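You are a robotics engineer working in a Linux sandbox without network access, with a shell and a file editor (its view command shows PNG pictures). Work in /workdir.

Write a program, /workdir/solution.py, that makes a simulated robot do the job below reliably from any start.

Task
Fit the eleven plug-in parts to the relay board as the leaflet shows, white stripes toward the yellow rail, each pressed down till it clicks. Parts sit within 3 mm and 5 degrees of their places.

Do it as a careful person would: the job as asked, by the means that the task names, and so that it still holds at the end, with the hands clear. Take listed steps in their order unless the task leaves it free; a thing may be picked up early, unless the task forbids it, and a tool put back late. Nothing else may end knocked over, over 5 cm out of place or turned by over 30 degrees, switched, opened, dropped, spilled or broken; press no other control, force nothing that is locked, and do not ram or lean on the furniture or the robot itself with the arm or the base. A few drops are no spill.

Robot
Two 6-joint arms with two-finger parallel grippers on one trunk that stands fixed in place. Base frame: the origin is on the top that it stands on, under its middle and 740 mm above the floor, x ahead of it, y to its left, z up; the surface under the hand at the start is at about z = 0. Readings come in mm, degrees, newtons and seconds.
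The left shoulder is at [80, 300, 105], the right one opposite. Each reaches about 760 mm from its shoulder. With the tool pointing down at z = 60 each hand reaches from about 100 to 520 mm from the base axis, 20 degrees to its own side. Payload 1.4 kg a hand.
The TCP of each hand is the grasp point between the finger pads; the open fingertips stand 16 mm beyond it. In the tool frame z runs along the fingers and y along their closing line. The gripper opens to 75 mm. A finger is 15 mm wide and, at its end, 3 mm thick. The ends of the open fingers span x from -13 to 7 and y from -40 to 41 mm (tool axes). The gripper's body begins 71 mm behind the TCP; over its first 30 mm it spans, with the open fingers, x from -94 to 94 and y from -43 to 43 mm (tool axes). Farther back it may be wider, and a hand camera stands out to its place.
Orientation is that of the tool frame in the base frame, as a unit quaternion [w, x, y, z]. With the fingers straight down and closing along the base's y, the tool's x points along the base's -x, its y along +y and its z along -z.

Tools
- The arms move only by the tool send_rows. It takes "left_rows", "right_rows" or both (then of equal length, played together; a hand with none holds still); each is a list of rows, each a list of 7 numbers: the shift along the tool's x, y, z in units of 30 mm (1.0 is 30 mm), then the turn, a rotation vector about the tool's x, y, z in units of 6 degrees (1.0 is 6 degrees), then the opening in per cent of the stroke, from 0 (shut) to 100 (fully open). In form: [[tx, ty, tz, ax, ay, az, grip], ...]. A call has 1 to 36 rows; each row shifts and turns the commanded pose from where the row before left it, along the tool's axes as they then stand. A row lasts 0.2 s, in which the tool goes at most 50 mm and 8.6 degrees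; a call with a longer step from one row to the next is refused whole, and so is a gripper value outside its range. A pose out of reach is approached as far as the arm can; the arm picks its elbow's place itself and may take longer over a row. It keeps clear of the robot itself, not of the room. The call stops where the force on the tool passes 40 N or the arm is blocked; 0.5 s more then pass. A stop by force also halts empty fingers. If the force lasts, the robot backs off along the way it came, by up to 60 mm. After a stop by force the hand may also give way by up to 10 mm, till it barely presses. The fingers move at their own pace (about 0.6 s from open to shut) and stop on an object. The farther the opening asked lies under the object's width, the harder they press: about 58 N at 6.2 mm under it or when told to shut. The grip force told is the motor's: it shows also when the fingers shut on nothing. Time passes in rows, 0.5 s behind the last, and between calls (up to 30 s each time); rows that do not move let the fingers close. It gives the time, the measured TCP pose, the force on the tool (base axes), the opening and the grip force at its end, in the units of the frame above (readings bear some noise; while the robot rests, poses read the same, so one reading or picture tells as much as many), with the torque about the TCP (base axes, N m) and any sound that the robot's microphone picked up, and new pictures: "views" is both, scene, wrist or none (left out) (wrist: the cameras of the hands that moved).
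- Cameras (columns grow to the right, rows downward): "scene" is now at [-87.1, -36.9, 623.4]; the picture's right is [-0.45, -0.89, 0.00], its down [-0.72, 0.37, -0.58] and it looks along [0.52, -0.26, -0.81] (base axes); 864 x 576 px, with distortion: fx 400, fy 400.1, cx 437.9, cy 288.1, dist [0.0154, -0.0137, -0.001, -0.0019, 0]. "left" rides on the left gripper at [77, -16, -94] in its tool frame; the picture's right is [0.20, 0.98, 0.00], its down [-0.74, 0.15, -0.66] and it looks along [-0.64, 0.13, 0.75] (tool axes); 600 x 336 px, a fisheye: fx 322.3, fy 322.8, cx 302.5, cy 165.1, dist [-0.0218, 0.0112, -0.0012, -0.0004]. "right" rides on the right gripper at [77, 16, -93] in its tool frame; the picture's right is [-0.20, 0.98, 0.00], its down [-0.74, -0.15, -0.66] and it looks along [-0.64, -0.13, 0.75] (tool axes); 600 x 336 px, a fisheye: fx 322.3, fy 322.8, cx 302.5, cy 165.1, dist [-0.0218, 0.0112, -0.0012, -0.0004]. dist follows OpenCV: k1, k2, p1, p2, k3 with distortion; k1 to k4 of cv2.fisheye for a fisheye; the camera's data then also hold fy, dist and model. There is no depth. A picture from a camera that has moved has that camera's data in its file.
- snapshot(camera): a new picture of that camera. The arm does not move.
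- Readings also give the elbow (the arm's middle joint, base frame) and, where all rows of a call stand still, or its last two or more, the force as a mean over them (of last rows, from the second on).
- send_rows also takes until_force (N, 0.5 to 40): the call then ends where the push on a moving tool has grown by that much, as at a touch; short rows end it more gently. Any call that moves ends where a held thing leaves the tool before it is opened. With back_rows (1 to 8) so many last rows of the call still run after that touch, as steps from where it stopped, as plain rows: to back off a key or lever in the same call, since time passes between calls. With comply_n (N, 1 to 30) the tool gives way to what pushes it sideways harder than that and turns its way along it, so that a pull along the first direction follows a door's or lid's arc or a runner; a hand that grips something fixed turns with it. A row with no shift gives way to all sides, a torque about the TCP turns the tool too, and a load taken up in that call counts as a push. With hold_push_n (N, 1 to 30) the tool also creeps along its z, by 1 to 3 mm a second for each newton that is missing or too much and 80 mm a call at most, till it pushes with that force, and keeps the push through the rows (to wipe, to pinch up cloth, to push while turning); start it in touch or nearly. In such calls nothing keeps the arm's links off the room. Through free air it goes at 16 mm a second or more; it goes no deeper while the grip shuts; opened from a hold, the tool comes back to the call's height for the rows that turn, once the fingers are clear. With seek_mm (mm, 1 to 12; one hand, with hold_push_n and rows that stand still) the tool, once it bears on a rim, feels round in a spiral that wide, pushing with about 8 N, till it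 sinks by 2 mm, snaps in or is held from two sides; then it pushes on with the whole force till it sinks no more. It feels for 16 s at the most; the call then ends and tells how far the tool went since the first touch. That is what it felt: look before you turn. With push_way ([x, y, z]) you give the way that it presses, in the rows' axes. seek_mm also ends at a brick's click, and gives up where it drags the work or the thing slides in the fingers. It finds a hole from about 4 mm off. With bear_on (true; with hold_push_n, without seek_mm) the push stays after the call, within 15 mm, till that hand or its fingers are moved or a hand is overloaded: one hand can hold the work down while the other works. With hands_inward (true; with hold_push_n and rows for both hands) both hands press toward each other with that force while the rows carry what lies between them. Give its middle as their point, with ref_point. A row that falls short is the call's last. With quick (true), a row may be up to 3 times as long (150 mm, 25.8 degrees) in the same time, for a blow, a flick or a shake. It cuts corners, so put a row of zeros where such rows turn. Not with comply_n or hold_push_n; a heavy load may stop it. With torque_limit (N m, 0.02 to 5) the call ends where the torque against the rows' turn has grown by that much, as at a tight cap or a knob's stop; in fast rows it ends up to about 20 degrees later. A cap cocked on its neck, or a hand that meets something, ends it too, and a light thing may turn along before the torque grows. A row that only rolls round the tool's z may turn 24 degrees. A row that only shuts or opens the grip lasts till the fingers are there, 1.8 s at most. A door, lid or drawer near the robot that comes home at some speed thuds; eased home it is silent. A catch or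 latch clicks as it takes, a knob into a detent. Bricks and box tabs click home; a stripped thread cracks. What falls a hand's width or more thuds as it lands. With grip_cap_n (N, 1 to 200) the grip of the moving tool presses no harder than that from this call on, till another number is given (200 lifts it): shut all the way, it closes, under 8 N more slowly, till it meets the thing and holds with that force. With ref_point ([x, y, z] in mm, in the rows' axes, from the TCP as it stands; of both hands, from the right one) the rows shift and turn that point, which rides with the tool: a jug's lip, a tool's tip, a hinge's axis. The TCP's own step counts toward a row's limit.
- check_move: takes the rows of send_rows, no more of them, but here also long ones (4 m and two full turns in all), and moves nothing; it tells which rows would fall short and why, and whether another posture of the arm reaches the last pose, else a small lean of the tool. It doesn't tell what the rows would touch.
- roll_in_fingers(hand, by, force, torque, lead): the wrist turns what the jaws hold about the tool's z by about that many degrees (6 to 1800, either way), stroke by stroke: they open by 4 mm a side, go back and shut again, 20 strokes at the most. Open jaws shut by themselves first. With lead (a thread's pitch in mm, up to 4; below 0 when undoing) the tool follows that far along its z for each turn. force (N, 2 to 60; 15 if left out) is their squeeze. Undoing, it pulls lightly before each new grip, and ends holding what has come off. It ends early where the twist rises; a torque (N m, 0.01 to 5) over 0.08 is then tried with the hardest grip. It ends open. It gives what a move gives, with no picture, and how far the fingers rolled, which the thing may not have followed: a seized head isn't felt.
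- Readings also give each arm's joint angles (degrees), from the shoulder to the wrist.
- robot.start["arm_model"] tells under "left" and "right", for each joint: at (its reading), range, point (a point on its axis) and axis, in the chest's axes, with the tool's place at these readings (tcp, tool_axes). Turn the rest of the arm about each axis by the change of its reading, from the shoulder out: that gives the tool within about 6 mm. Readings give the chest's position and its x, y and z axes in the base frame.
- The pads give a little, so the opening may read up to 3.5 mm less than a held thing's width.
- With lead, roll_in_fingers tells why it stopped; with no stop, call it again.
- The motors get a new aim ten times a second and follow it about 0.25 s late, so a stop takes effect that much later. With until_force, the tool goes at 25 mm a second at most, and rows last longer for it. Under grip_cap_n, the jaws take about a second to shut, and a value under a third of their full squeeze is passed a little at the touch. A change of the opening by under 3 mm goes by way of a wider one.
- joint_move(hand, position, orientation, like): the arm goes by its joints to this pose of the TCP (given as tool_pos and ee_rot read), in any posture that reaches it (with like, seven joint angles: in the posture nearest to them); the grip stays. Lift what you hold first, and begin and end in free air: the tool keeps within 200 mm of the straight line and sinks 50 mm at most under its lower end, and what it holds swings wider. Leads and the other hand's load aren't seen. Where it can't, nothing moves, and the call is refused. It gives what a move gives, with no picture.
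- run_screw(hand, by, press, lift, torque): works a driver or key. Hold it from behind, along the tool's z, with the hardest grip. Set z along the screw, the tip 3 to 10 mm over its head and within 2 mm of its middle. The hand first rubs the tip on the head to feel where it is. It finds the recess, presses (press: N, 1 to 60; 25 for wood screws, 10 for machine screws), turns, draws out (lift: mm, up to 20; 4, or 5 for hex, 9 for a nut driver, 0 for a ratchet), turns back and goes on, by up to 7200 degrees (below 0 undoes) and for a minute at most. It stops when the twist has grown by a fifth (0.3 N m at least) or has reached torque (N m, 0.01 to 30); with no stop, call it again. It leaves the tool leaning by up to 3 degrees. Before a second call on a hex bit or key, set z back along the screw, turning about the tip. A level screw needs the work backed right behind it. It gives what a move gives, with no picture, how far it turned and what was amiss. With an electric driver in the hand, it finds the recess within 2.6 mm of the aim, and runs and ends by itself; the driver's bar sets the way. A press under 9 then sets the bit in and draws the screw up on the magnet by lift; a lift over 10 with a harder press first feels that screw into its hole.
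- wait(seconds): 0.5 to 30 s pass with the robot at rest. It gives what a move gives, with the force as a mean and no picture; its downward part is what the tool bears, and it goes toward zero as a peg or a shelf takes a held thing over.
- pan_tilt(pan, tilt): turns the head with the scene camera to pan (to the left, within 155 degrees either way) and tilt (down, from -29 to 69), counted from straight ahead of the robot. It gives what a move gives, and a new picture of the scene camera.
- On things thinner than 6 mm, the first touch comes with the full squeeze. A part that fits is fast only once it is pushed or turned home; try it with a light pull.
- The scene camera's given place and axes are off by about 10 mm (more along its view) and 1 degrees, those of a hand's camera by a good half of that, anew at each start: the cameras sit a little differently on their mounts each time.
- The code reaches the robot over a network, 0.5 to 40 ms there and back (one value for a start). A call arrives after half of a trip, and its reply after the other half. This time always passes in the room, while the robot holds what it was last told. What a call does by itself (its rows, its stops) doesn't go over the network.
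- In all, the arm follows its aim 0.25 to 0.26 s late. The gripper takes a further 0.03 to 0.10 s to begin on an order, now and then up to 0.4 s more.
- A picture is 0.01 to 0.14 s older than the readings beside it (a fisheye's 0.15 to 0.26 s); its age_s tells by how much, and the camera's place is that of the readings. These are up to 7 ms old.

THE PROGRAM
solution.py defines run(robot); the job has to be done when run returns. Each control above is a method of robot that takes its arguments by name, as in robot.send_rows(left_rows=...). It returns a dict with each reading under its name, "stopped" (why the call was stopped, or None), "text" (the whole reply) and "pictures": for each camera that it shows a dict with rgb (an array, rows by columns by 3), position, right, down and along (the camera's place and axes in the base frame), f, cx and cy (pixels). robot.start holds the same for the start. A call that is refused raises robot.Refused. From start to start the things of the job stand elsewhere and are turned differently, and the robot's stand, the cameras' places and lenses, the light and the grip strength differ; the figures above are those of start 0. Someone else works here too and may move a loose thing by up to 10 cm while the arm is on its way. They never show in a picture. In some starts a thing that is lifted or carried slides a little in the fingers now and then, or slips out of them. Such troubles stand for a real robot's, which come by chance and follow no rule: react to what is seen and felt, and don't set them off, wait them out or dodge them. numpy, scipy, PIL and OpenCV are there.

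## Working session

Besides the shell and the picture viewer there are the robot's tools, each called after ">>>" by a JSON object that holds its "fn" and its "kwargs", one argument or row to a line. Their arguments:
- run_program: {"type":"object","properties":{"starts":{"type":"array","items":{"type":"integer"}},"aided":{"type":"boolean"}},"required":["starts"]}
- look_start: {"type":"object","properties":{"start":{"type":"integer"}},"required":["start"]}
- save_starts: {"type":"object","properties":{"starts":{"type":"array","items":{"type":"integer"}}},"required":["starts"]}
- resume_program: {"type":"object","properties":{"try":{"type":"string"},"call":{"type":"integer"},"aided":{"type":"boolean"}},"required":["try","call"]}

Start 0 reads:
clock: 0.0
left_tool_pos: [397.2, 296.9, 117.3]
left_ee_rot: [-0.006, 0.001, 1.0, -0.002]
left_ft_force: [0.0, -0.4, -0.1]
left_moment: [0.0, -0.05, 0.01]
left_width: 74.7
left_gripper_force: 0.1
left_joint angles: [0.4, 25.2, 0.0, 75.6, 80.0, 89.8, 0.3]
left_elbow: [191.2, 300.1, 345.3]
right_tool_pos: [189.4, -627.9, 121.4]
right_ee_rot: [0.001, 0.001, 1.0, -0.006]
right_ft_force: [0.6, 0.2, -0.7]
right_moment: [0.03, -0.01, -0.03]
right_width: 74.7
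right_gripper_force: 0.1
right_joint angles: [-62.0, 21.3, 0.0, 80.0, 78.0, 90.3, -61.9]
right_elbow: [116.1, -403.5, 352.0]
chest position: [-0.1, -0.2, 104.9]
chest axes: [[1.0, 0.0, 0.0], [0.0, 1.0, 0.0], [0.0, 0.0, 1.0]]
head pan, tilt: [-26.8, 54.2]
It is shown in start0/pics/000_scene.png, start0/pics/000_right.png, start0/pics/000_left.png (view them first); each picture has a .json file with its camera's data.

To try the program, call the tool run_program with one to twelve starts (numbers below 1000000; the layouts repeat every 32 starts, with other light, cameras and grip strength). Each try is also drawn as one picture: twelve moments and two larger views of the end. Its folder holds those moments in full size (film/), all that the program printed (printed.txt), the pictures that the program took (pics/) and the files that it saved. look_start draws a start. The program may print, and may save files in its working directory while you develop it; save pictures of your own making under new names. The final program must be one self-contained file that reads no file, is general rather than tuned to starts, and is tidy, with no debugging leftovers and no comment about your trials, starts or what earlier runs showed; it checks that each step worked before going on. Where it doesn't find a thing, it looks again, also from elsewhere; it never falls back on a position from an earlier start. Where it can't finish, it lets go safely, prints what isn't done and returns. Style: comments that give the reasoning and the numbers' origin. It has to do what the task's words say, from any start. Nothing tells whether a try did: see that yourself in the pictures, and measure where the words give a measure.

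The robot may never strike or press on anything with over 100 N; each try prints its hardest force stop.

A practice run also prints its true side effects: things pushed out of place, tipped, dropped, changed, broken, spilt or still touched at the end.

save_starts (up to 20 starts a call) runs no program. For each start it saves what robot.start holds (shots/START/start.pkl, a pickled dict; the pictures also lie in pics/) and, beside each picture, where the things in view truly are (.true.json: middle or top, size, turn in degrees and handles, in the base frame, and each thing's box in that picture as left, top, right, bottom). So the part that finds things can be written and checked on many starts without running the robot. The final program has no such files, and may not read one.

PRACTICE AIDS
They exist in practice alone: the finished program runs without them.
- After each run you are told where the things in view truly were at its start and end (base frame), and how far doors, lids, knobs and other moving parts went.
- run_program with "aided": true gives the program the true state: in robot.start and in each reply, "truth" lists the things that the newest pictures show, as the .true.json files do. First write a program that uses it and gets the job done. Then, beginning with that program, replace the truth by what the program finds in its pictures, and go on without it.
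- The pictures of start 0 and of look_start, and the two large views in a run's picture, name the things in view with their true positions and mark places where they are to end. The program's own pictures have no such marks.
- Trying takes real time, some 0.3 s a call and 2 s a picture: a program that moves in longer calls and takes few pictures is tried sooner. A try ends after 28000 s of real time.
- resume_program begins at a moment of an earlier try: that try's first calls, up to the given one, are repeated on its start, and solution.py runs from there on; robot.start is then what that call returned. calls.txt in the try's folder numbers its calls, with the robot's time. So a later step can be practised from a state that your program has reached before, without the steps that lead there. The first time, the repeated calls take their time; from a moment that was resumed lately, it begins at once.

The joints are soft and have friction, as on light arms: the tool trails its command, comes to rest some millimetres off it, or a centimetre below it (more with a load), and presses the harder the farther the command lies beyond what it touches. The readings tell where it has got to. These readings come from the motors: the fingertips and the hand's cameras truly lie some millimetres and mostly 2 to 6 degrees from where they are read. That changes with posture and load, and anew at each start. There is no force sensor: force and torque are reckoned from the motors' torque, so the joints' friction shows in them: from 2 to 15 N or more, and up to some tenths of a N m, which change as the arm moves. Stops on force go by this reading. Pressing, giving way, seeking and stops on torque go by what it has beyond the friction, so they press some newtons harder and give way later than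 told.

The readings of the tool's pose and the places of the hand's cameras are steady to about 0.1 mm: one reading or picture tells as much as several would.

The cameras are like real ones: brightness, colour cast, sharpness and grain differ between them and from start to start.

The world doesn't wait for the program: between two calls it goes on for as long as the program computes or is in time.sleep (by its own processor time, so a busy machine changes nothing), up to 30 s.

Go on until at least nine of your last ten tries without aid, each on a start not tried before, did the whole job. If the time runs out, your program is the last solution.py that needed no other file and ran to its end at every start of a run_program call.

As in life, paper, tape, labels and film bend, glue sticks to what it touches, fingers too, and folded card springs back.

```bash
cd /workdir; ls -laR . | head -60; nproc; free -g; python3 -V; python3 -c "import cv2, numpy, scipy; print(cv2.__version__, numpy.__version__, scipy.__version__)"; cat start0/pics/*.json
```

```text
.:
total 16
drwxr-xr-x  4 agent agent 4096 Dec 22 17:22 .
drwxr-xr-x 22 root  root  4096 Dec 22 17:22 ..
drwxr-xr-x  2 agent agent 4096 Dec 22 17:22 pics
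drwxr-xr-x  3 agent agent 4096 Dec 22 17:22 start0

./pics:
total 8
drwxr-xr-x 2 agent agent 4096 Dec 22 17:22 .
drwxr-xr-x 4 agent agent 4096 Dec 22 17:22 ..

./start0:
total 12
drwxr-xr-x 3 agent agent 4096 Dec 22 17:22 .
drwxr-xr-x 4 agent agent 4096 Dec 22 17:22 ..
drwxr-xr-x 2 agent agent 4096 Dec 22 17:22 pics

./start0/pics:
total 1080
drwxr-xr-x 2 agent agent   4096 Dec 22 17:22 .
drwxr-xr-x 3 agent agent   4096 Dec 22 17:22 ..
-rw-r--r-- 1 agent agent    274 Jan  1  1970 000_left.json
-rw-r--r-- 1 agent agent 228667 Jan  1  1970 000_left.png
-rw-r--r-- 1 agent agent    274 Jan  1  1970 000_right.json
-rw-r--r-- 1 agent agent 235656 Jan  1  1970 000_right.png
-rw-r--r-- 1 agent agent    274 Jan  1  1970 000_scene.json
-rw-r--r-- 1 agent agent 614869 Jan  1  1970 000_scene.png
2
               total        used        free      shared  buff/cache   available
Mem:               3           0           3           0           0           3
Swap:              0           0           0
Python 3.13.15
4.12.0 2.3.5 1.16.1
{"position": [321.3, 279.6, 212.3], "right": [-0.2015, 0.9795, -0.0009], "down": [0.7472, 0.1543, 0.6465], "along": [0.6333, 0.1296, -0.7629], "f": 322.3, "cx": 302.5, "cy": 165.1, "fy": 322.8, "dist": [-0.0218, 0.0112, -0.0012, -0.0004], "model": "fisheye", "age_s": 0.203}{"position": [111.2, -610.4, 215.0], "right": [0.205, 0.9787, -0.012], "down": [0.7373, -0.1464, 0.6595], "along": [0.6437, -0.1442, -0.7516], "f": 322.3, "cx": 302.5, "cy": 165.1, "fy": 322.8, "dist": [-0.0218, 0.0112, -0.0012, -0.0004], "model": "fisheye", "age_s": 0.224}{"position": [-87.1, -36.9, 623.4], "right": [-0.4515, -0.8923, 0.0], "down": [-0.724, 0.3664, -0.5844], "along": [0.5215, -0.2639, -0.8114], "f": 400.0, "cx": 437.9, "cy": 288.1, "fy": 400.1, "dist": [0.0154, -0.0137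, -0.001, -0.0019, 0], "model": "radial", "age_s": 0.031}
```

View /workdir/start0/pics/000_scene.png

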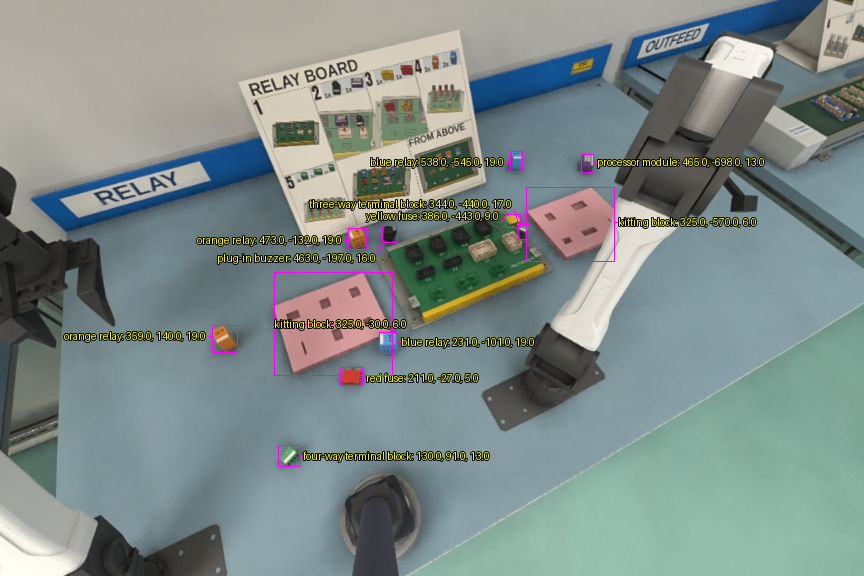

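View /workdir/start0/pics/000_right.png

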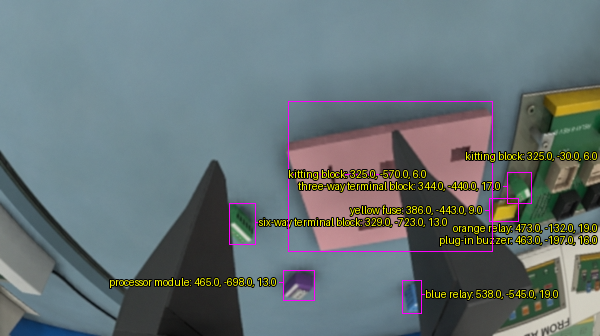

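View /workdir/start0/pics/000_left.png

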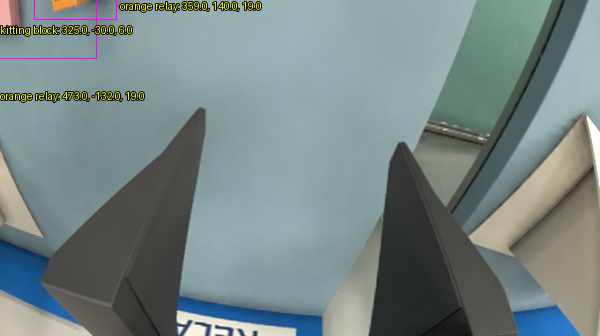

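>>> {"fn": "save_starts", "kwargs": {
  "starts": [0,1,2,3,4,5,6,7,8,9,10,11,12,13,14,15]
}}

```text
shots/0: start.pkl, pics/000_scene.true.json, pics/000_right.true.json, pics/000_left.true.json
shots/1: start.pkl, pics/000_scene.true.json, pics/000_right.true.json, pics/000_left.true.json
shots/2: start.pkl, pics/000_scene.true.json, pics/000_right.true.json, pics/000_left.true.json
shots/3: start.pkl, pics/000_scene.true.json, pics/000_right.true.json, pics/000_left.true.json
shots/4: start.pkl, pics/000_scene.true.json, pics/000_right.true.json, pics/000_left.true.json
shots/5: start.pkl, pics/000_scene.true.json, pics/000_right.true.json, pics/000_left.true.json
shots/6: start.pkl, pics/000_scene.true.json, pics/000_right.true.json, pics/000_left.true.json
shots/7: start.pkl, pics/000_scene.true.json, pics/000_right.true.json, pics/000_left.true.json
shots/8: start.pkl, pics/000_scene.true.json, pics/000_right.true.json, pics/000_left.true.json
shots/9: start.pkl, pics/000_scene.true.json, pics/000_right.true.json, pics/000_left.true.json
shots/10: start.pkl, pics/000_scene.true.json, pics/000_right.true.json, pics/000_left.true.json
shots/11: start.pkl, pics/000_scene.true.json, pics/000_right.true.json, pics/000_left.true.json
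shots/12: start.pkl, pics/000_scene.true.json, pics/000_right.true.json, pics/000_left.true.json
shots/13: start.pkl, pics/000_scene.true.json, pics/000_right.true.json, pics/000_left.true.json
shots/14: start.pkl, pics/000_scene.true.json, pics/000_right.true.json, pics/000_left.true.json
shots/15: start.pkl, pics/000_scene.true.json, pics/000_right.true.json, pics/000_left.true.json
```

>>> {"fn": "look_start", "kwargs": {
  "start": 1
}}

```text
clock: 0.0
left_tool_pos: [395.4, 296.6, 117.3]
left_ee_rot: [-0.01, 0.0, 1.0, -0.003]
left_ft_force: [-0.5, 0.2, 0.7]
left_moment: [0.0, 0.01, 0.0]
left_width: 74.9
left_gripper_force: 0.0
left_joint angles: [0.4, 25.2, 0.0, 75.6, 80.3, 89.7, 0.4]
left_elbow: [189.4, 302.0, 345.6]
right_tool_pos: [397.4, -297.3, 122.2]
right_ee_rot: [-0.011, 0.002, 1.0, 0.001]
right_ft_force: [-0.1, 0.4, -0.1]
right_moment: [0.02, -0.02, -0.03]
right_width: 75.1
right_gripper_force: 0.1
right_joint angles: [0.3, 25.8, 0.0, 73.7, 81.7, 89.8, 0.5]
right_elbow: [195.4, -295.1, 343.5]
chest position: [0.1, -0.0, 105.0]
chest axes: [[1.0, 0.0, 0.0], [0.0, 1.0, 0.0], [0.0, 0.0, 1.0]]
head pan, tilt: [-11.2, 58.3]
pictures: runs/002_start1/pics/000_scene.png, runs/002_start1/pics/000_right.png, runs/002_start1/pics/000_left.png
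```

```bash
cd /workdir; ls -R shots/0 runs; cat shots/0/pics/000_scene.true.json; echo; python3 -c "
import pickle
d=pickle.load(open('shots/0/start.pkl','rb'))
for k,v in d.items():
    if k=='pictures':
        for c,p in v.items():
            print(c,{kk:(vv.shape if kk=='rgb' else vv) for kk,vv in p.items()})
    else: print(k,repr(v))
"
```

```text
runs:
002_start1

runs/002_start1:
pics

runs/002_start1/pics:
000_left.json
000_left.png
000_right.json
000_right.png
000_scene.json
000_scene.png

shots/0:
pics
start.pkl

shots/0/pics:
000_left.json
000_left.png
000_left.true.json
000_right.json
000_right.png
000_right.true.json
000_scene.json
000_scene.png
000_scene.true.json
{"time_s": 0.0, "things": [{"name": "blue relay", "centre": [231.0, -101.0, 19.0], "size": [21.0, 27.0, 38.0], "yaw": 160.0, "tilt": 0, "foot_top_z": [0.0, 38.0], "box": [379, 332, 397, 353]}, {"name": "orange relay", "centre": [473.0, -132.0, 19.0], "size": [21.0, 27.0, 38.0], "yaw": -178.0, "tilt": 0, "foot_top_z": [0.0, 38.0], "box": [348, 228, 366, 249]}, {"name": "orange relay", "centre": [359.0, 140.0, 19.0], "size": [21.0, 27.0, 38.0], "yaw": -80.0, "tilt": 0, "foot_top_z": [0.0, 38.0], "box": [212, 325, 237, 352]}, {"name": "blue relay", "centre": [538.0, -545.0, 19.0], "size": [21.0, 27.0, 38.0], "yaw": -112.0, "tilt": 0, "foot_top_z": [0.0, 38.0], "box": [510, 151, 522, 171]}, {"name": "red fuse", "centre": [211.0, -27.0, 5.0], "size": [30.0, 10.0, 28.0], "yaw": -118.0, "tilt": 88, "foot_top_z": [-1.0, 10.0], "box": [340, 367, 362, 385]}, {"name": "yellow fuse", "centre": [386.0, -443.0, 9.0], "size": [30.0, 10.0, 28.0], "yaw": 86.0, "tilt": 88, "foot_top_z": [3.0, 14.0], "box": [505, 214, 520, 227]}, {"name": "processor module", "centre": [465.0, -698.0, 13.0], "size": [40.0, 25.0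, 26.0], "yaw": -38.0, "tilt": 0, "foot_top_z": [0.0, 26.0], "box": [581, 154, 593, 172]}, {"name": "plug-in buzzer", "centre": [463.0, -197.0, 16.0], "size": [21.0, 28.0, 31.0], "yaw": 47.0, "tilt": 0, "foot_top_z": [0.0, 31.0], "box": [382, 225, 397, 242]}, {"name": "three-way terminal block", "centre": [344.0, -440.0, 17.0], "size": [15.0, 15.0, 26.0], "yaw": -149.0, "tilt": 0, "foot_top_z": [4.0, 30.0], "box": [518, 224, 529, 239]}, {"name": "six-way terminal block", "centre": [329.0, -723.0, 13.0], "size": [30.0, 15.0, 26.0], "yaw": -167.0, "tilt": 0, "foot_top_z": [0.0, 26.0]}, {"name": "four-way terminal block", "centre": [130.0, 91.0, 13.0], "size": [20.0, 15.0, 26.0], "yaw": -64.0, "tilt": 0, "foot_top_z": [0.0, 26.0], "box": [278, 445, 299, 466]}, {"name": "kitting block", "centre": [325.0, -570.0, 6.0], "size": [170.0, 140.0, 12.0], "yaw": -90.0, "tilt": 0, "foot_top_z": [0.0, 12.0], "box": [526, 187, 614, 261]}, {"name": "kitting block", "centre": [325.0, -30.0, 6.0], "size": [170.0, 140.0, 12.0], "yaw": -90.0, "tilt": 0, "foot_top_z": [0.0, 12.0], "box": [274, 272, 392, 375]}]}
stopped None
text 'clock: 0.0\nleft_tool_pos: [397.2, 296.9, 117.3]\nleft_ee_rot: [-0.006, 0.001, 1.0, -0.002]\nleft_ft_force: [0.0, -0.4, -0.1]\nleft_moment: [0.0, -0.05, 0.01]\nleft_width: 74.7\nleft_gripper_force: 0.1\nleft_joint angles: [0.4, 25.2, 0.0, 75.6, 80.0, 89.8, 0.3]\nleft_elbow: [191.2, 300.1, 345.3]\nright_tool_pos: [189.4, -627.9, 121.4]\nright_ee_rot: [0.001, 0.001, 1.0, -0.006]\nright_ft_force: [0.6, 0.2, -0.7]\nright_moment: [0.03, -0.01, -0.03]\nright_width: 74.7\nright_gripper_force: 0.1\nright_joint angles: [-62.0, 21.3, 0.0, 80.0, 78.0, 90.3, -61.9]\nright_elbow: [116.1, -403.5, 352.0]\nchest position: [-0.1, -0.2, 104.9]\nchest axes: [[1.0, 0.0, 0.0], [0.0, 1.0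, 0.0], [0.0, 0.0, 1.0]]\nhead pan, tilt: [-26.8, 54.2]'
clock 0.0
left_tool_pos [397.2, 296.9, 117.3]
left_ee_rot [-0.006, 0.001, 1.0, -0.002]
left_ft_force [0.0, -0.4, -0.1]
left_moment [0.0, -0.05, 0.01]
left_width 74.7
left_gripper_force 0.1
left_joint angles [0.4, 25.2, 0.0, 75.6, 80.0, 89.8, 0.3]
left_elbow [191.2, 300.1, 345.3]
right_tool_pos [189.4, -627.9, 121.4]
right_ee_rot [0.001, 0.001, 1.0, -0.006]
right_ft_force [0.6, 0.2, -0.7]
right_moment [0.03, -0.01, -0.03]
right_width 74.7
right_gripper_force 0.1
right_joint angles [-62.0, 21.3, 0.0, 80.0, 78.0, 90.3, -61.9]
right_elbow [116.1, -403.5, 352.0]
chest position [-0.1, -0.2, 104.9]
chest axes [[1.0, 0.0, 0.0], [0.0, 1.0, 0.0], [0.0, 0.0, 1.0]]
head pan, tilt [-26.8, 54.2]
scene {'position': array([-87.1, -36.9, 623.4]), 'right': array([-0.4515, -0.8923,  0.    ]), 'down': array([-0.724 ,  0.3664, -0.5844]), 'along': array([ 0.5215, -0.2639, -0.8114]), 'f': 400.0, 'cx': 437.9, 'cy': 288.1, 'fy': 400.1, 'dist': array([ 0.0154, -0.0137, -0.001 , -0.0019,  0.    ]), 'model': 'radial', 'age_s': 0.031, 'rgb': (576, 864, 3)}
right {'position': array([ 111.2, -610.4,  215. ]), 'right': array([ 0.205 ,  0.9787, -0.012 ]), 'down': array([ 0.7373, -0.1464,  0.6595]), 'along': array([ 0.6437, -0.1442, -0.7516]), 'f': 322.3, 'cx': 302.5, 'cy': 165.1, 'fy': 322.8, 'dist': array([-0.0218,  0.0112, -0.0012, -0.0004]), 'model': 'fisheye', 'age_s': 0.224, 'rgb': (336, 600, 3)}
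left {'position': array([321.3, 279.6, 212.3]), 'right': array([-2.015e-01,  9.795e-01, -9.000e-04]), 'down': array([0.7472, 0.1543, 0.6465]), 'along': array([ 0.6333,  0.1296, -0.7629]), 'f': 322.3, 'cx': 302.5, 'cy': 165.1, 'fy': 322.8, 'dist': array([-0.0218,  0.0112, -0.0012, -0.0004]), 'model': 'fisheye', 'age_s': 0.203, 'rgb': (336, 600, 3)}
arm_model {'left': {'at': [0.41, 25.21, 0.0, 75.56, 79.96, 89.79, 0.34], 'range': [[-148.0, 173.0], [-88.0, 118.0], [0.0, 0.0], [2.0, 175.0], [-88.0, 88.0], [2.0, 178.0], [-118.0, 118.0]], 'point': [[60.0, 300.0, -40.9], [80.0, 299.8, 0.0], [80.0, 299.8, 0.0], [192.4, 299.0, 238.9], [444.3, 297.2, 252.1], [482.9, 296.9, 177.6], [442.9, 297.1, 142.8]], 'axis': [[0.0, 0.0, -1.0], [0.0072, 1.0, 0.0], [0.0, 0.0, 0.0], [0.0072, 1.0, 0.0], [0.0072, 1.0, 0.0], [0.9999, -0.0072, -0.0127], [0.0128, 0.0036, 0.9999]], 'slides': [False, False, False, False, False, False, False], 'tcp': [397.3, 296.7, 12.3], 'tool_axes': [[-0.9999, 0.0012, 0.0128], [0.0011, 1.0, -0.0037], [-0.0128, -0.0036, -0.9999]]}, 'right': {'at': [-62.01, 21.33, 0.0, 79.98, 78.0, 90.28, -61.89], 'range': [[-148.0, 173.0], [-88.0, 118.0], [0.0, 0.0], [2.0, 175.0], [-88.0, 88.0], [2.0, 178.0], [-118.0, 118.0]], 'point': [[60.0, -300.0, -40.9], [69.4, -317.6, 0.0], [69.4, -317.6, 0.0], [114.5, -402.4, 246.0], [232.7, -625.0, 256.8], [251.7, -660.6, 183.3], [233.2, -626.2, 147.5]], 'axis': [[0.0, 0.0, 1.0], [0.883, 0.4693, 0.0], [0.0, 0.0, 0.0], [0.883, 0.4693, 0.0], [0.883, 0.4693, 0.0], [-0.4693, 0.883, -0.0122], [0.0014, -0.0131, -0.9999]], 'slides': [False, False, False, False, False, False, False], 'tcp': [189.4, -627.8, 16.4], 'tool_axes': [[-1.0, 0.0022, -0.0014], [0.0022, 0.9999, -0.0131], [0.0014, -0.0131, -0.9999]]}}
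```

View /workdir/runs/002_start1/pics/000_scene.png

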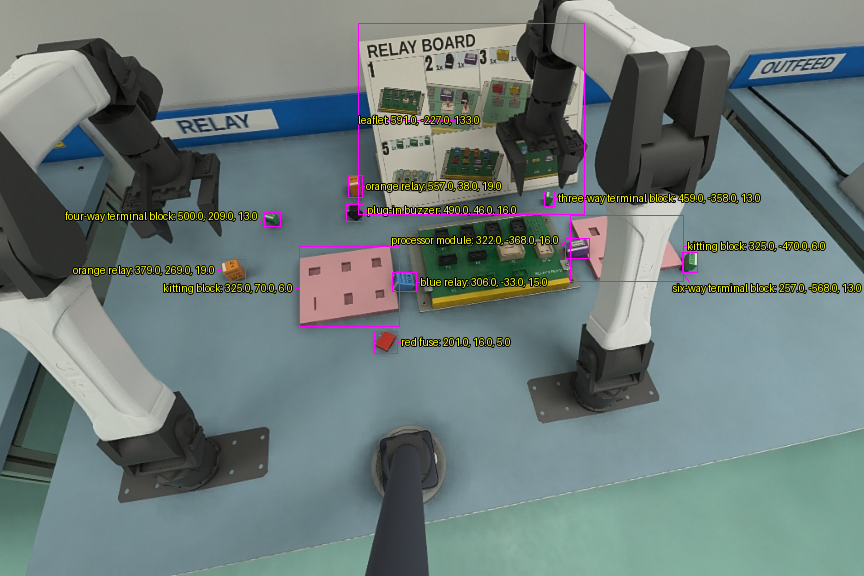

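```bash
cd /workdir; cat > /tmp/tab.py <<'E'
import json,glob,sys
for s in map(int,sys.argv[1:]):
    print('== start',s)
    seen={}
    for c in ['scene','right','left']:
        t=json.load(open(f'shots/{s}/pics/000_{c}.true.json'))
        for th in t['things']:
            key=(th['name'],tuple(th.get('centre',[])))
            if key not in seen:
                seen[key]=th
        for k in t:
            if k not in('time_s','things'): print(k,t[k])
    for k in sorted(seen):
        th=dict(seen[k]); th.pop('box',None)
        print('  ',th.pop('name'),' '.join(f'{a}={b}' for a,b in th.items()))
E
python3 /tmp/tab.py 1 2 3 4 5 6 7 8
```

```text
== start 1
   blue relay centre=[306.0, -33.0, 15.0] size=[21.0, 27.0, 38.0] yaw=-90.0 tilt=65 foot_top_z=[-3.0, 33.0]
   blue relay centre=[438.0, -532.0, 19.0] size=[21.0, 27.0, 38.0] yaw=160.0 tilt=0 foot_top_z=[0.0, 38.0]
   four-way terminal block centre=[500.0, 209.0, 13.0] size=[20.0, 15.0, 26.0] yaw=-119.0 tilt=0 foot_top_z=[0.0, 26.0]
   kitting block centre=[325.0, -470.0, 6.0] size=[170.0, 140.0, 12.0] yaw=-90.0 tilt=0 foot_top_z=[0.0, 12.0]
   kitting block centre=[325.0, 70.0, 6.0] size=[170.0, 140.0, 12.0] yaw=-90.0 tilt=0 foot_top_z=[0.0, 12.0]
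   leaflet centre=[591.0, -227.0, 133.0] size=[420.0, 193.0, 265.0] yaw=-88.0 tilt=0 foot_top_z=[0.0, 265.0]
   orange relay centre=[379.0, 269.0, 19.0] size=[21.0, 27.0, 38.0] yaw=-165.0 tilt=0 foot_top_z=[0.0, 38.0]
   orange relay centre=[557.0, 38.0, 19.0] size=[21.0, 27.0, 38.0] yaw=-87.0 tilt=0 foot_top_z=[0.0, 38.0]
   plug-in buzzer centre=[490.0, 46.0, 16.0] size=[21.0, 28.0, 31.0] yaw=131.0 tilt=0 foot_top_z=[0.0, 31.0]
   processor module centre=[322.0, -368.0, 16.0] size=[40.0, 25.0, 26.0] yaw=-99.0 tilt=20 foot_top_z=[-4.0, 36.0]
   red fuse centre=[201.0, 16.0, 5.0] size=[30.0, 10.0, 28.0] yaw=-38.0 tilt=88 foot_top_z=[-1.0, 10.0]
   six-way terminal block centre=[257.0, -568.0, 13.0] size=[30.0, 15.0, 26.0] yaw=-31.0 tilt=0 foot_top_z=[0.0, 26.0]
   three-way terminal block centre=[459.0, -358.0, 13.0] size=[15.0, 15.0, 26.0] yaw=155.0 tilt=0 foot_top_z=[0.0, 26.0]
== start 2
   blue relay centre=[303.0, -233.0, 19.0] size=[21.0, 27.0, 38.0] yaw=157.0 tilt=0 foot_top_z=[0.0, 38.0]
   blue relay centre=[584.0, -141.0, 19.0] size=[21.0, 27.0, 38.0] yaw=21.0 tilt=0 foot_top_z=[0.0, 38.0]
   four-way terminal block centre=[450.0, -41.0, 13.0] size=[20.0, 15.0, 26.0] yaw=-146.0 tilt=0 foot_top_z=[0.0, 26.0]
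   kitting block centre=[251.0, -4.0, 6.0] size=[170.0, 140.0, 12.0] yaw=-45.0 tilt=0 foot_top_z=[0.0, 12.0]
   kitting block centre=[612.0, -457.0, 6.0] size=[170.0, 140.0, 12.0] yaw=-25.0 tilt=0 foot_top_z=[0.0, 12.0]
   leaflet centre=[599.0, 69.0, 133.0] size=[420.0, 193.0, 265.0] yaw=-43.0 tilt=0 foot_top_z=[0.0, 265.0]
   orange relay centre=[76.0, -79.0, 19.0] size=[21.0, 27.0, 38.0] yaw=22.0 tilt=0 foot_top_z=[0.0, 38.0]
   orange relay centre=[330.0, -101.0, 23.0] size=[21.0, 27.0, 38.0] yaw=51.0 tilt=0 foot_top_z=[4.0, 42.0]
   plug-in buzzer centre=[250.0, 139.0, 16.0] size=[21.0, 28.0, 31.0] yaw=-47.0 tilt=0 foot_top_z=[0.0, 31.0]
   processor module centre=[404.0, -418.0, 13.0] size=[40.0, 25.0, 26.0] yaw=48.0 tilt=0 foot_top_z=[0.0, 26.0]
   red fuse centre=[413.0, -12.0, 5.0] size=[30.0, 10.0, 28.0] yaw=131.0 tilt=89 foot_top_z=[0.0, 10.0]
   six-way terminal block centre=[766.0, -350.0, 13.0] size=[30.0, 15.0, 26.0] yaw=19.0 tilt=0 foot_top_z=[0.0, 26.0]
   three-way terminal block centre=[569.0, -351.0, 14.0] size=[15.0, 15.0, 26.0] yaw=-19.0 tilt=11 foot_top_z=[0.0, 28.0]
   yellow fuse centre=[367.0, -391.0, 5.0] size=[30.0, 10.0, 28.0] yaw=-170.0 tilt=88 foot_top_z=[-1.0, 10.0]
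== start 3
   blue relay centre=[464.0, -52.0, 19.0] size=[21.0, 27.0, 38.0] yaw=-38.0 tilt=0 foot_top_z=[0.0, 38.0]
   blue relay centre=[746.0, -321.0, 19.0] size=[21.0, 27.0, 38.0] yaw=-123.0 tilt=0 foot_top_z=[0.0, 38.0]
   four-way terminal block centre=[109.0, -11.0, 13.0] size=[20.0, 15.0, 26.0] yaw=-164.0 tilt=0 foot_top_z=[0.0, 26.0]
   kitting block centre=[251.0, -4.0, 6.0] size=[170.0, 140.0, 12.0] yaw=-45.0 tilt=0 foot_top_z=[0.0, 12.0]
   kitting block centre=[633.0, -385.0, 6.0] size=[170.0, 140.0, 12.0] yaw=-45.0 tilt=0 foot_top_z=[0.0, 12.0]
   leaflet centre=[588.0, 55.0, 133.0] size=[420.0, 193.0, 265.0] yaw=-45.0 tilt=0 foot_top_z=[0.0, 265.0]
   orange relay centre=[263.0, -277.0, 19.0] size=[21.0, 27.0, 38.0] yaw=-34.0 tilt=0 foot_top_z=[0.0, 38.0]
   orange relay centre=[380.0, -39.0, 17.0] size=[21.0, 27.0, 38.0] yaw=21.0 tilt=78 foot_top_z=[-1.0, 35.0]
   plug-in buzzer centre=[202.0, -105.0, 16.0] size=[21.0, 28.0, 31.0] yaw=61.0 tilt=0 foot_top_z=[0.0, 31.0]
   processor module centre=[369.0, -428.0, 13.0] size=[40.0, 25.0, 26.0] yaw=33.0 tilt=0 foot_top_z=[0.0, 26.0]
   red fuse centre=[136.0, 84.0, 5.0] size=[30.0, 10.0, 28.0] yaw=150.0 tilt=88 foot_top_z=[-1.0, 10.0]
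   six-way terminal block centre=[537.0, -509.0, 13.0] size=[30.0, 15.0, 26.0] yaw=179.0 tilt=0 foot_top_z=[0.0, 26.0]
   three-way terminal block centre=[434.0, -371.0, 13.0] size=[15.0, 15.0, 26.0] yaw=-118.0 tilt=0 foot_top_z=[0.0, 26.0]
   yellow fuse centre=[402.0, -443.0, 5.0] size=[30.0, 10.0, 28.0] yaw=38.0 tilt=88 foot_top_z=[-1.0, 10.0]
== start 4
   blue relay centre=[19.0, -130.0, 19.0] size=[21.0, 27.0, 38.0] yaw=-123.0 tilt=0 foot_top_z=[0.0, 38.0]
   blue relay centre=[291.0, -256.0, 19.0] size=[21.0, 27.0, 38.0] yaw=-81.0 tilt=0 foot_top_z=[0.0, 38.0]
   four-way terminal block centre=[334.0, 148.0, 13.0] size=[20.0, 15.0, 26.0] yaw=35.0 tilt=0 foot_top_z=[0.0, 26.0]
   kitting block centre=[180.0, -4.0, 6.0] size=[170.0, 140.0, 12.0] yaw=-45.0 tilt=0 foot_top_z=[0.0, 12.0]
   kitting block centre=[562.0, -385.0, 6.0] size=[170.0, 140.0, 12.0] yaw=-45.0 tilt=0 foot_top_z=[0.0, 12.0]
   leaflet centre=[642.0, -68.0, 133.0] size=[420.0, 193.0, 265.0] yaw=-43.0 tilt=0 foot_top_z=[0.0, 265.0]
   orange relay centre=[7.0, 87.0, 19.0] size=[21.0, 27.0, 38.0] yaw=70.0 tilt=0 foot_top_z=[0.0, 38.0]
   orange relay centre=[191.0, -236.0, 19.0] size=[21.0, 27.0, 38.0] yaw=-60.0 tilt=0 foot_top_z=[0.0, 38.0]
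   plug-in buzzer centre=[171.0, -128.0, 11.0] size=[21.0, 28.0, 31.0] yaw=92.0 tilt=90 foot_top_z=[0.0, 21.0]
   processor module centre=[565.0, -248.0, 13.0] size=[40.0, 25.0, 26.0] yaw=119.0 tilt=0 foot_top_z=[0.0, 26.0]
   red fuse centre=[292.0, 24.0, 5.0] size=[30.0, 10.0, 28.0] yaw=90.0 tilt=88 foot_top_z=[-1.0, 10.0]
   six-way terminal block centre=[636.0, -257.0, 13.0] size=[30.0, 15.0, 26.0] yaw=122.0 tilt=0 foot_top_z=[0.0, 26.0]
   three-way terminal block centre=[682.0, -513.0, 13.0] size=[15.0, 15.0, 26.0] yaw=-107.0 tilt=0 foot_top_z=[0.0, 26.0]
   yellow fuse centre=[430.0, -465.0, 5.0] size=[30.0, 10.0, 28.0] yaw=-35.0 tilt=88 foot_top_z=[-1.0, 10.0]
== start 5
   blue relay centre=[223.0, -531.0, 11.0] size=[21.0, 27.0, 38.0] yaw=170.0 tilt=90 foot_top_z=[0.0, 21.0]
   blue relay centre=[328.0, 246.0, 19.0] size=[21.0, 27.0, 38.0] yaw=-19.0 tilt=0 foot_top_z=[0.0, 38.0]
   four-way terminal block centre=[449.0, -20.0, 13.0] size=[20.0, 15.0, 26.0] yaw=-19.0 tilt=0 foot_top_z=[0.0, 26.0]
   kitting block centre=[316.0, -471.0, 6.0] size=[170.0, 140.0, 12.0] yaw=-85.0 tilt=0 foot_top_z=[0.0, 12.0]
   kitting block centre=[325.0, 70.0, 6.0] size=[170.0, 140.0, 12.0] yaw=-90.0 tilt=0 foot_top_z=[0.0, 12.0]
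   leaflet centre=[597.0, -145.0, 133.0] size=[420.0, 193.0, 265.0] yaw=-92.0 tilt=0 foot_top_z=[0.0, 265.0]
   orange relay centre=[150.0, 190.0, 19.0] size=[21.0, 27.0, 38.0] yaw=-52.0 tilt=0 foot_top_z=[0.0, 38.0]
   orange relay centre=[482.0, 157.0, 19.0] size=[21.0, 27.0, 38.0] yaw=132.0 tilt=0 foot_top_z=[0.0, 38.0]
   plug-in buzzer centre=[165.0, 27.0, 16.0] size=[21.0, 28.0, 31.0] yaw=24.0 tilt=0 foot_top_z=[0.0, 31.0]
   processor module centre=[544.0, -484.0, 13.0] size=[40.0, 25.0, 26.0] yaw=2.0 tilt=0 foot_top_z=[0.0, 26.0]
   red fuse centre=[399.0, 209.0, 5.0] size=[30.0, 10.0, 28.0] yaw=-29.0 tilt=88 foot_top_z=[-1.0, 10.0]
   six-way terminal block centre=[529.0, -386.0, 13.0] size=[30.0, 15.0, 26.0] yaw=-5.0 tilt=0 foot_top_z=[0.0, 26.0]
   three-way terminal block centre=[457.0, -363.0, 13.0] size=[15.0, 15.0, 26.0] yaw=100.0 tilt=0 foot_top_z=[0.0, 26.0]
   yellow fuse centre=[424.0, -565.0, 5.0] size=[30.0, 10.0, 28.0] yaw=40.0 tilt=88 foot_top_z=[-1.0, 10.0]
== start 6
   blue relay centre=[121.0, -56.0, 19.0] size=[21.0, 27.0, 38.0] yaw=19.0 tilt=0 foot_top_z=[0.0, 38.0]
   blue relay centre=[464.0, -384.0, 11.0] size=[21.0, 27.0, 38.0] yaw=-137.0 tilt=90 foot_top_z=[0.0, 21.0]
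   four-way terminal block centre=[349.0, 242.0, 13.0] size=[20.0, 15.0, 26.0] yaw=102.0 tilt=0 foot_top_z=[0.0, 26.0]
   kitting block centre=[173.0, 69.0, 6.0] size=[170.0, 140.0, 12.0] yaw=-44.0 tilt=0 foot_top_z=[0.0, 12.0]
   kitting block centre=[562.0, -315.0, 6.0] size=[170.0, 140.0, 12.0] yaw=-45.0 tilt=0 foot_top_z=[0.0, 12.0]
   leaflet centre=[609.0, -41.0, 133.0] size=[420.0, 193.0, 265.0] yaw=-50.0 tilt=0 foot_top_z=[0.0, 265.0]
   orange relay centre=[242.0, -151.0, 19.0] size=[21.0, 27.0, 38.0] yaw=-3.0 tilt=0 foot_top_z=[0.0, 38.0]
   orange relay centre=[270.0, 166.0, 19.0] size=[21.0, 27.0, 38.0] yaw=-163.0 tilt=0 foot_top_z=[0.0, 38.0]
   plug-in buzzer centre=[351.0, 114.0, 14.0] size=[21.0, 28.0, 31.0] yaw=-17.0 tilt=118 foot_top_z=[-6.0, 33.0]
   processor module centre=[447.0, -449.0, 13.0] size=[40.0, 25.0, 26.0] yaw=31.0 tilt=0 foot_top_z=[0.0, 26.0]
   red fuse centre=[264.0, -15.0, 8.0] size=[30.0, 10.0, 28.0] yaw=166.0 tilt=94 foot_top_z=[0.0, 16.0]
   six-way terminal block centre=[379.0, -300.0, 13.0] size=[30.0, 15.0, 26.0] yaw=-21.0 tilt=0 foot_top_z=[0.0, 26.0]
   three-way terminal block centre=[463.0, -232.0, 17.0] size=[15.0, 15.0, 26.0] yaw=105.0 tilt=0 foot_top_z=[4.0, 30.0]
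   yellow fuse centre=[509.0, -184.0, 9.0] size=[30.0, 10.0, 28.0] yaw=-29.0 tilt=88 foot_top_z=[3.0, 14.0]
== start 7
   blue relay centre=[155.0, -291.0, 19.0] size=[21.0, 27.0, 38.0] yaw=-178.0 tilt=0 foot_top_z=[0.0, 38.0]
   blue relay centre=[391.0, 242.0, 19.0] size=[21.0, 27.0, 38.0] yaw=73.0 tilt=0 foot_top_z=[0.0, 38.0]
   four-way terminal block centre=[181.0, -106.0, 13.0] size=[20.0, 15.0, 26.0] yaw=91.0 tilt=0 foot_top_z=[0.0, 26.0]
   kitting block centre=[325.0, -470.0, 6.0] size=[170.0, 140.0, 12.0] yaw=-90.0 tilt=0 foot_top_z=[0.0, 12.0]
   kitting block centre=[325.0, 70.0, 6.0] size=[170.0, 140.0, 12.0] yaw=-90.0 tilt=0 foot_top_z=[0.0, 12.0]
   orange relay centre=[60.0, 61.0, 19.0] size=[21.0, 27.0, 38.0] yaw=96.0 tilt=0 foot_top_z=[0.0, 38.0]
   orange relay centre=[534.0, 55.0, 19.0] size=[21.0, 27.0, 38.0] yaw=59.0 tilt=0 foot_top_z=[0.0, 38.0]
   plug-in buzzer centre=[454.0, -264.0, 16.0] size=[21.0, 28.0, 31.0] yaw=114.0 tilt=0 foot_top_z=[0.0, 31.0]
   processor module centre=[497.0, -533.0, 13.0] size=[40.0, 25.0, 26.0] yaw=-36.0 tilt=0 foot_top_z=[0.0, 26.0]
   red fuse centre=[317.0, 213.0, 5.0] size=[30.0, 10.0, 28.0] yaw=179.0 tilt=88 foot_top_z=[-1.0, 10.0]
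   six-way terminal block centre=[193.0, -371.0, 13.0] size=[30.0, 15.0, 26.0] yaw=101.0 tilt=0 foot_top_z=[0.0, 26.0]
   three-way terminal block centre=[228.0, -226.0, 13.0] size=[15.0, 15.0, 26.0] yaw=-137.0 tilt=0 foot_top_z=[0.0, 26.0]
   yellow fuse centre=[199.0, -465.0, 5.0] size=[30.0, 10.0, 28.0] yaw=175.0 tilt=88 foot_top_z=[-1.0, 10.0]
== start 8
   blue relay centre=[301.0, -288.0, 19.0] size=[21.0, 27.0, 38.0] yaw=19.0 tilt=0 foot_top_z=[0.0, 38.0]
   blue relay centre=[613.0, -253.0, 19.0] size=[21.0, 27.0, 38.0] yaw=-129.0 tilt=0 foot_top_z=[0.0, 38.0]
   four-way terminal block centre=[280.0, -191.0, 13.0] size=[20.0, 15.0, 26.0] yaw=-60.0 tilt=0 foot_top_z=[0.0, 26.0]
   kitting block centre=[251.0, -4.0, 6.0] size=[170.0, 140.0, 12.0] yaw=-45.0 tilt=0 foot_top_z=[0.0, 12.0]
   kitting block centre=[633.0, -385.0, 6.0] size=[170.0, 140.0, 12.0] yaw=-45.0 tilt=0 foot_top_z=[0.0, 12.0]
   leaflet centre=[629.0, 48.0, 133.0] size=[420.0, 193.0, 265.0] yaw=-35.0 tilt=0 foot_top_z=[0.0, 265.0]
   orange relay centre=[418.0, 25.0, 19.0] size=[21.0, 27.0, 38.0] yaw=-153.0 tilt=0 foot_top_z=[0.0, 38.0]
   orange relay centre=[477.0, -46.0, 19.0] size=[21.0, 27.0, 38.0] yaw=-126.0 tilt=0 foot_top_z=[0.0, 38.0]
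   plug-in buzzer centre=[371.0, 187.0, 16.0] size=[21.0, 28.0, 31.0] yaw=-162.0 tilt=0 foot_top_z=[0.0, 31.0]
   processor module centre=[491.0, -492.0, 13.0] size=[40.0, 25.0, 26.0] yaw=-10.0 tilt=0 foot_top_z=[0.0, 26.0]
   red fuse centre=[192.0, 160.0, 5.0] size=[30.0, 10.0, 28.0] yaw=-63.0 tilt=88 foot_top_z=[-1.0, 10.0]
   six-way terminal block centre=[354.0, -314.0, 13.0] size=[30.0, 15.0, 26.0] yaw=-14.0 tilt=0 foot_top_z=[0.0, 26.0]
   three-way terminal block centre=[328.0, -351.0, 13.0] size=[15.0, 15.0, 26.0] yaw=53.0 tilt=0 foot_top_z=[0.0, 26.0]
   yellow fuse centre=[618.0, -515.0, 5.0] size=[30.0, 10.0, 28.0] yaw=-23.0 tilt=88 foot_top_z=[-1.0, 10.0]
```

>>> {"fn": "save_starts", "kwargs": {
  "starts": [16,17,18,19,20,21,22,23,24,25,26,27,28,29,30,31]
}}

```text
shots/16: start.pkl, pics/000_scene.true.json, pics/000_right.true.json, pics/000_left.true.json
shots/17: start.pkl, pics/000_scene.true.json, pics/000_right.true.json, pics/000_left.true.json
shots/18: start.pkl, pics/000_scene.true.json, pics/000_right.true.json, pics/000_left.true.json
shots/19: start.pkl, pics/000_scene.true.json, pics/000_right.true.json, pics/000_left.true.json
shots/20: start.pkl, pics/000_scene.true.json, pics/000_right.true.json, pics/000_left.true.json
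shots/21: start.pkl, pics/000_scene.true.json, pics/000_right.true.json, pics/000_left.true.json
shots/22: start.pkl, pics/000_scene.true.json, pics/000_right.true.json, pics/000_left.true.json
shots/23: start.pkl, pics/000_scene.true.json, pics/000_right.true.json, pics/000_left.true.json
shots/24: start.pkl, pics/000_scene.true.json, pics/000_right.true.json, pics/000_left.true.json
shots/25: start.pkl, pics/000_scene.true.json, pics/000_right.true.json, pics/000_left.true.json
shots/26: start.pkl, pics/000_scene.true.json, pics/000_right.true.json, pics/000_left.true.json
shots/27: start.pkl, pics/000_scene.true.json, pics/000_right.true.json, pics/000_left.true.json
shots/28: start.pkl, pics/000_scene.true.json, pics/000_right.true.json, pics/000_left.true.json
shots/29: start.pkl, pics/000_scene.true.json, pics/000_right.true.json, pics/000_left.true.json
shots/30: start.pkl, pics/000_scene.true.json, pics/000_right.true.json, pics/000_left.true.json
shots/31: start.pkl, pics/000_scene.true.json, pics/000_right.true.json, pics/000_left.true.json
```

```bash
cd /workdir; mkdir -p tmp; python3 - <<'E'
import pickle,cv2,numpy as np
ims=[]
for s in range(16):
    d=pickle.load(open(f'shots/{s}/start.pkl','rb'))
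    im=d['pictures']['scene']['rgb'][:,:,::-1].copy()
    cv2.putText(im,str(s),(10,40),0,1.3,(0,0,255),3)
    ims.append(im)
for k in range(4):
    a=ims[4*k:4*k+4]
    cv2.imwrite(f'tmp/m{k}.png',np.vstack([np.hstack(a[:2]),np.hstack(a[2:])]))
E
```

```text
(no output)
```

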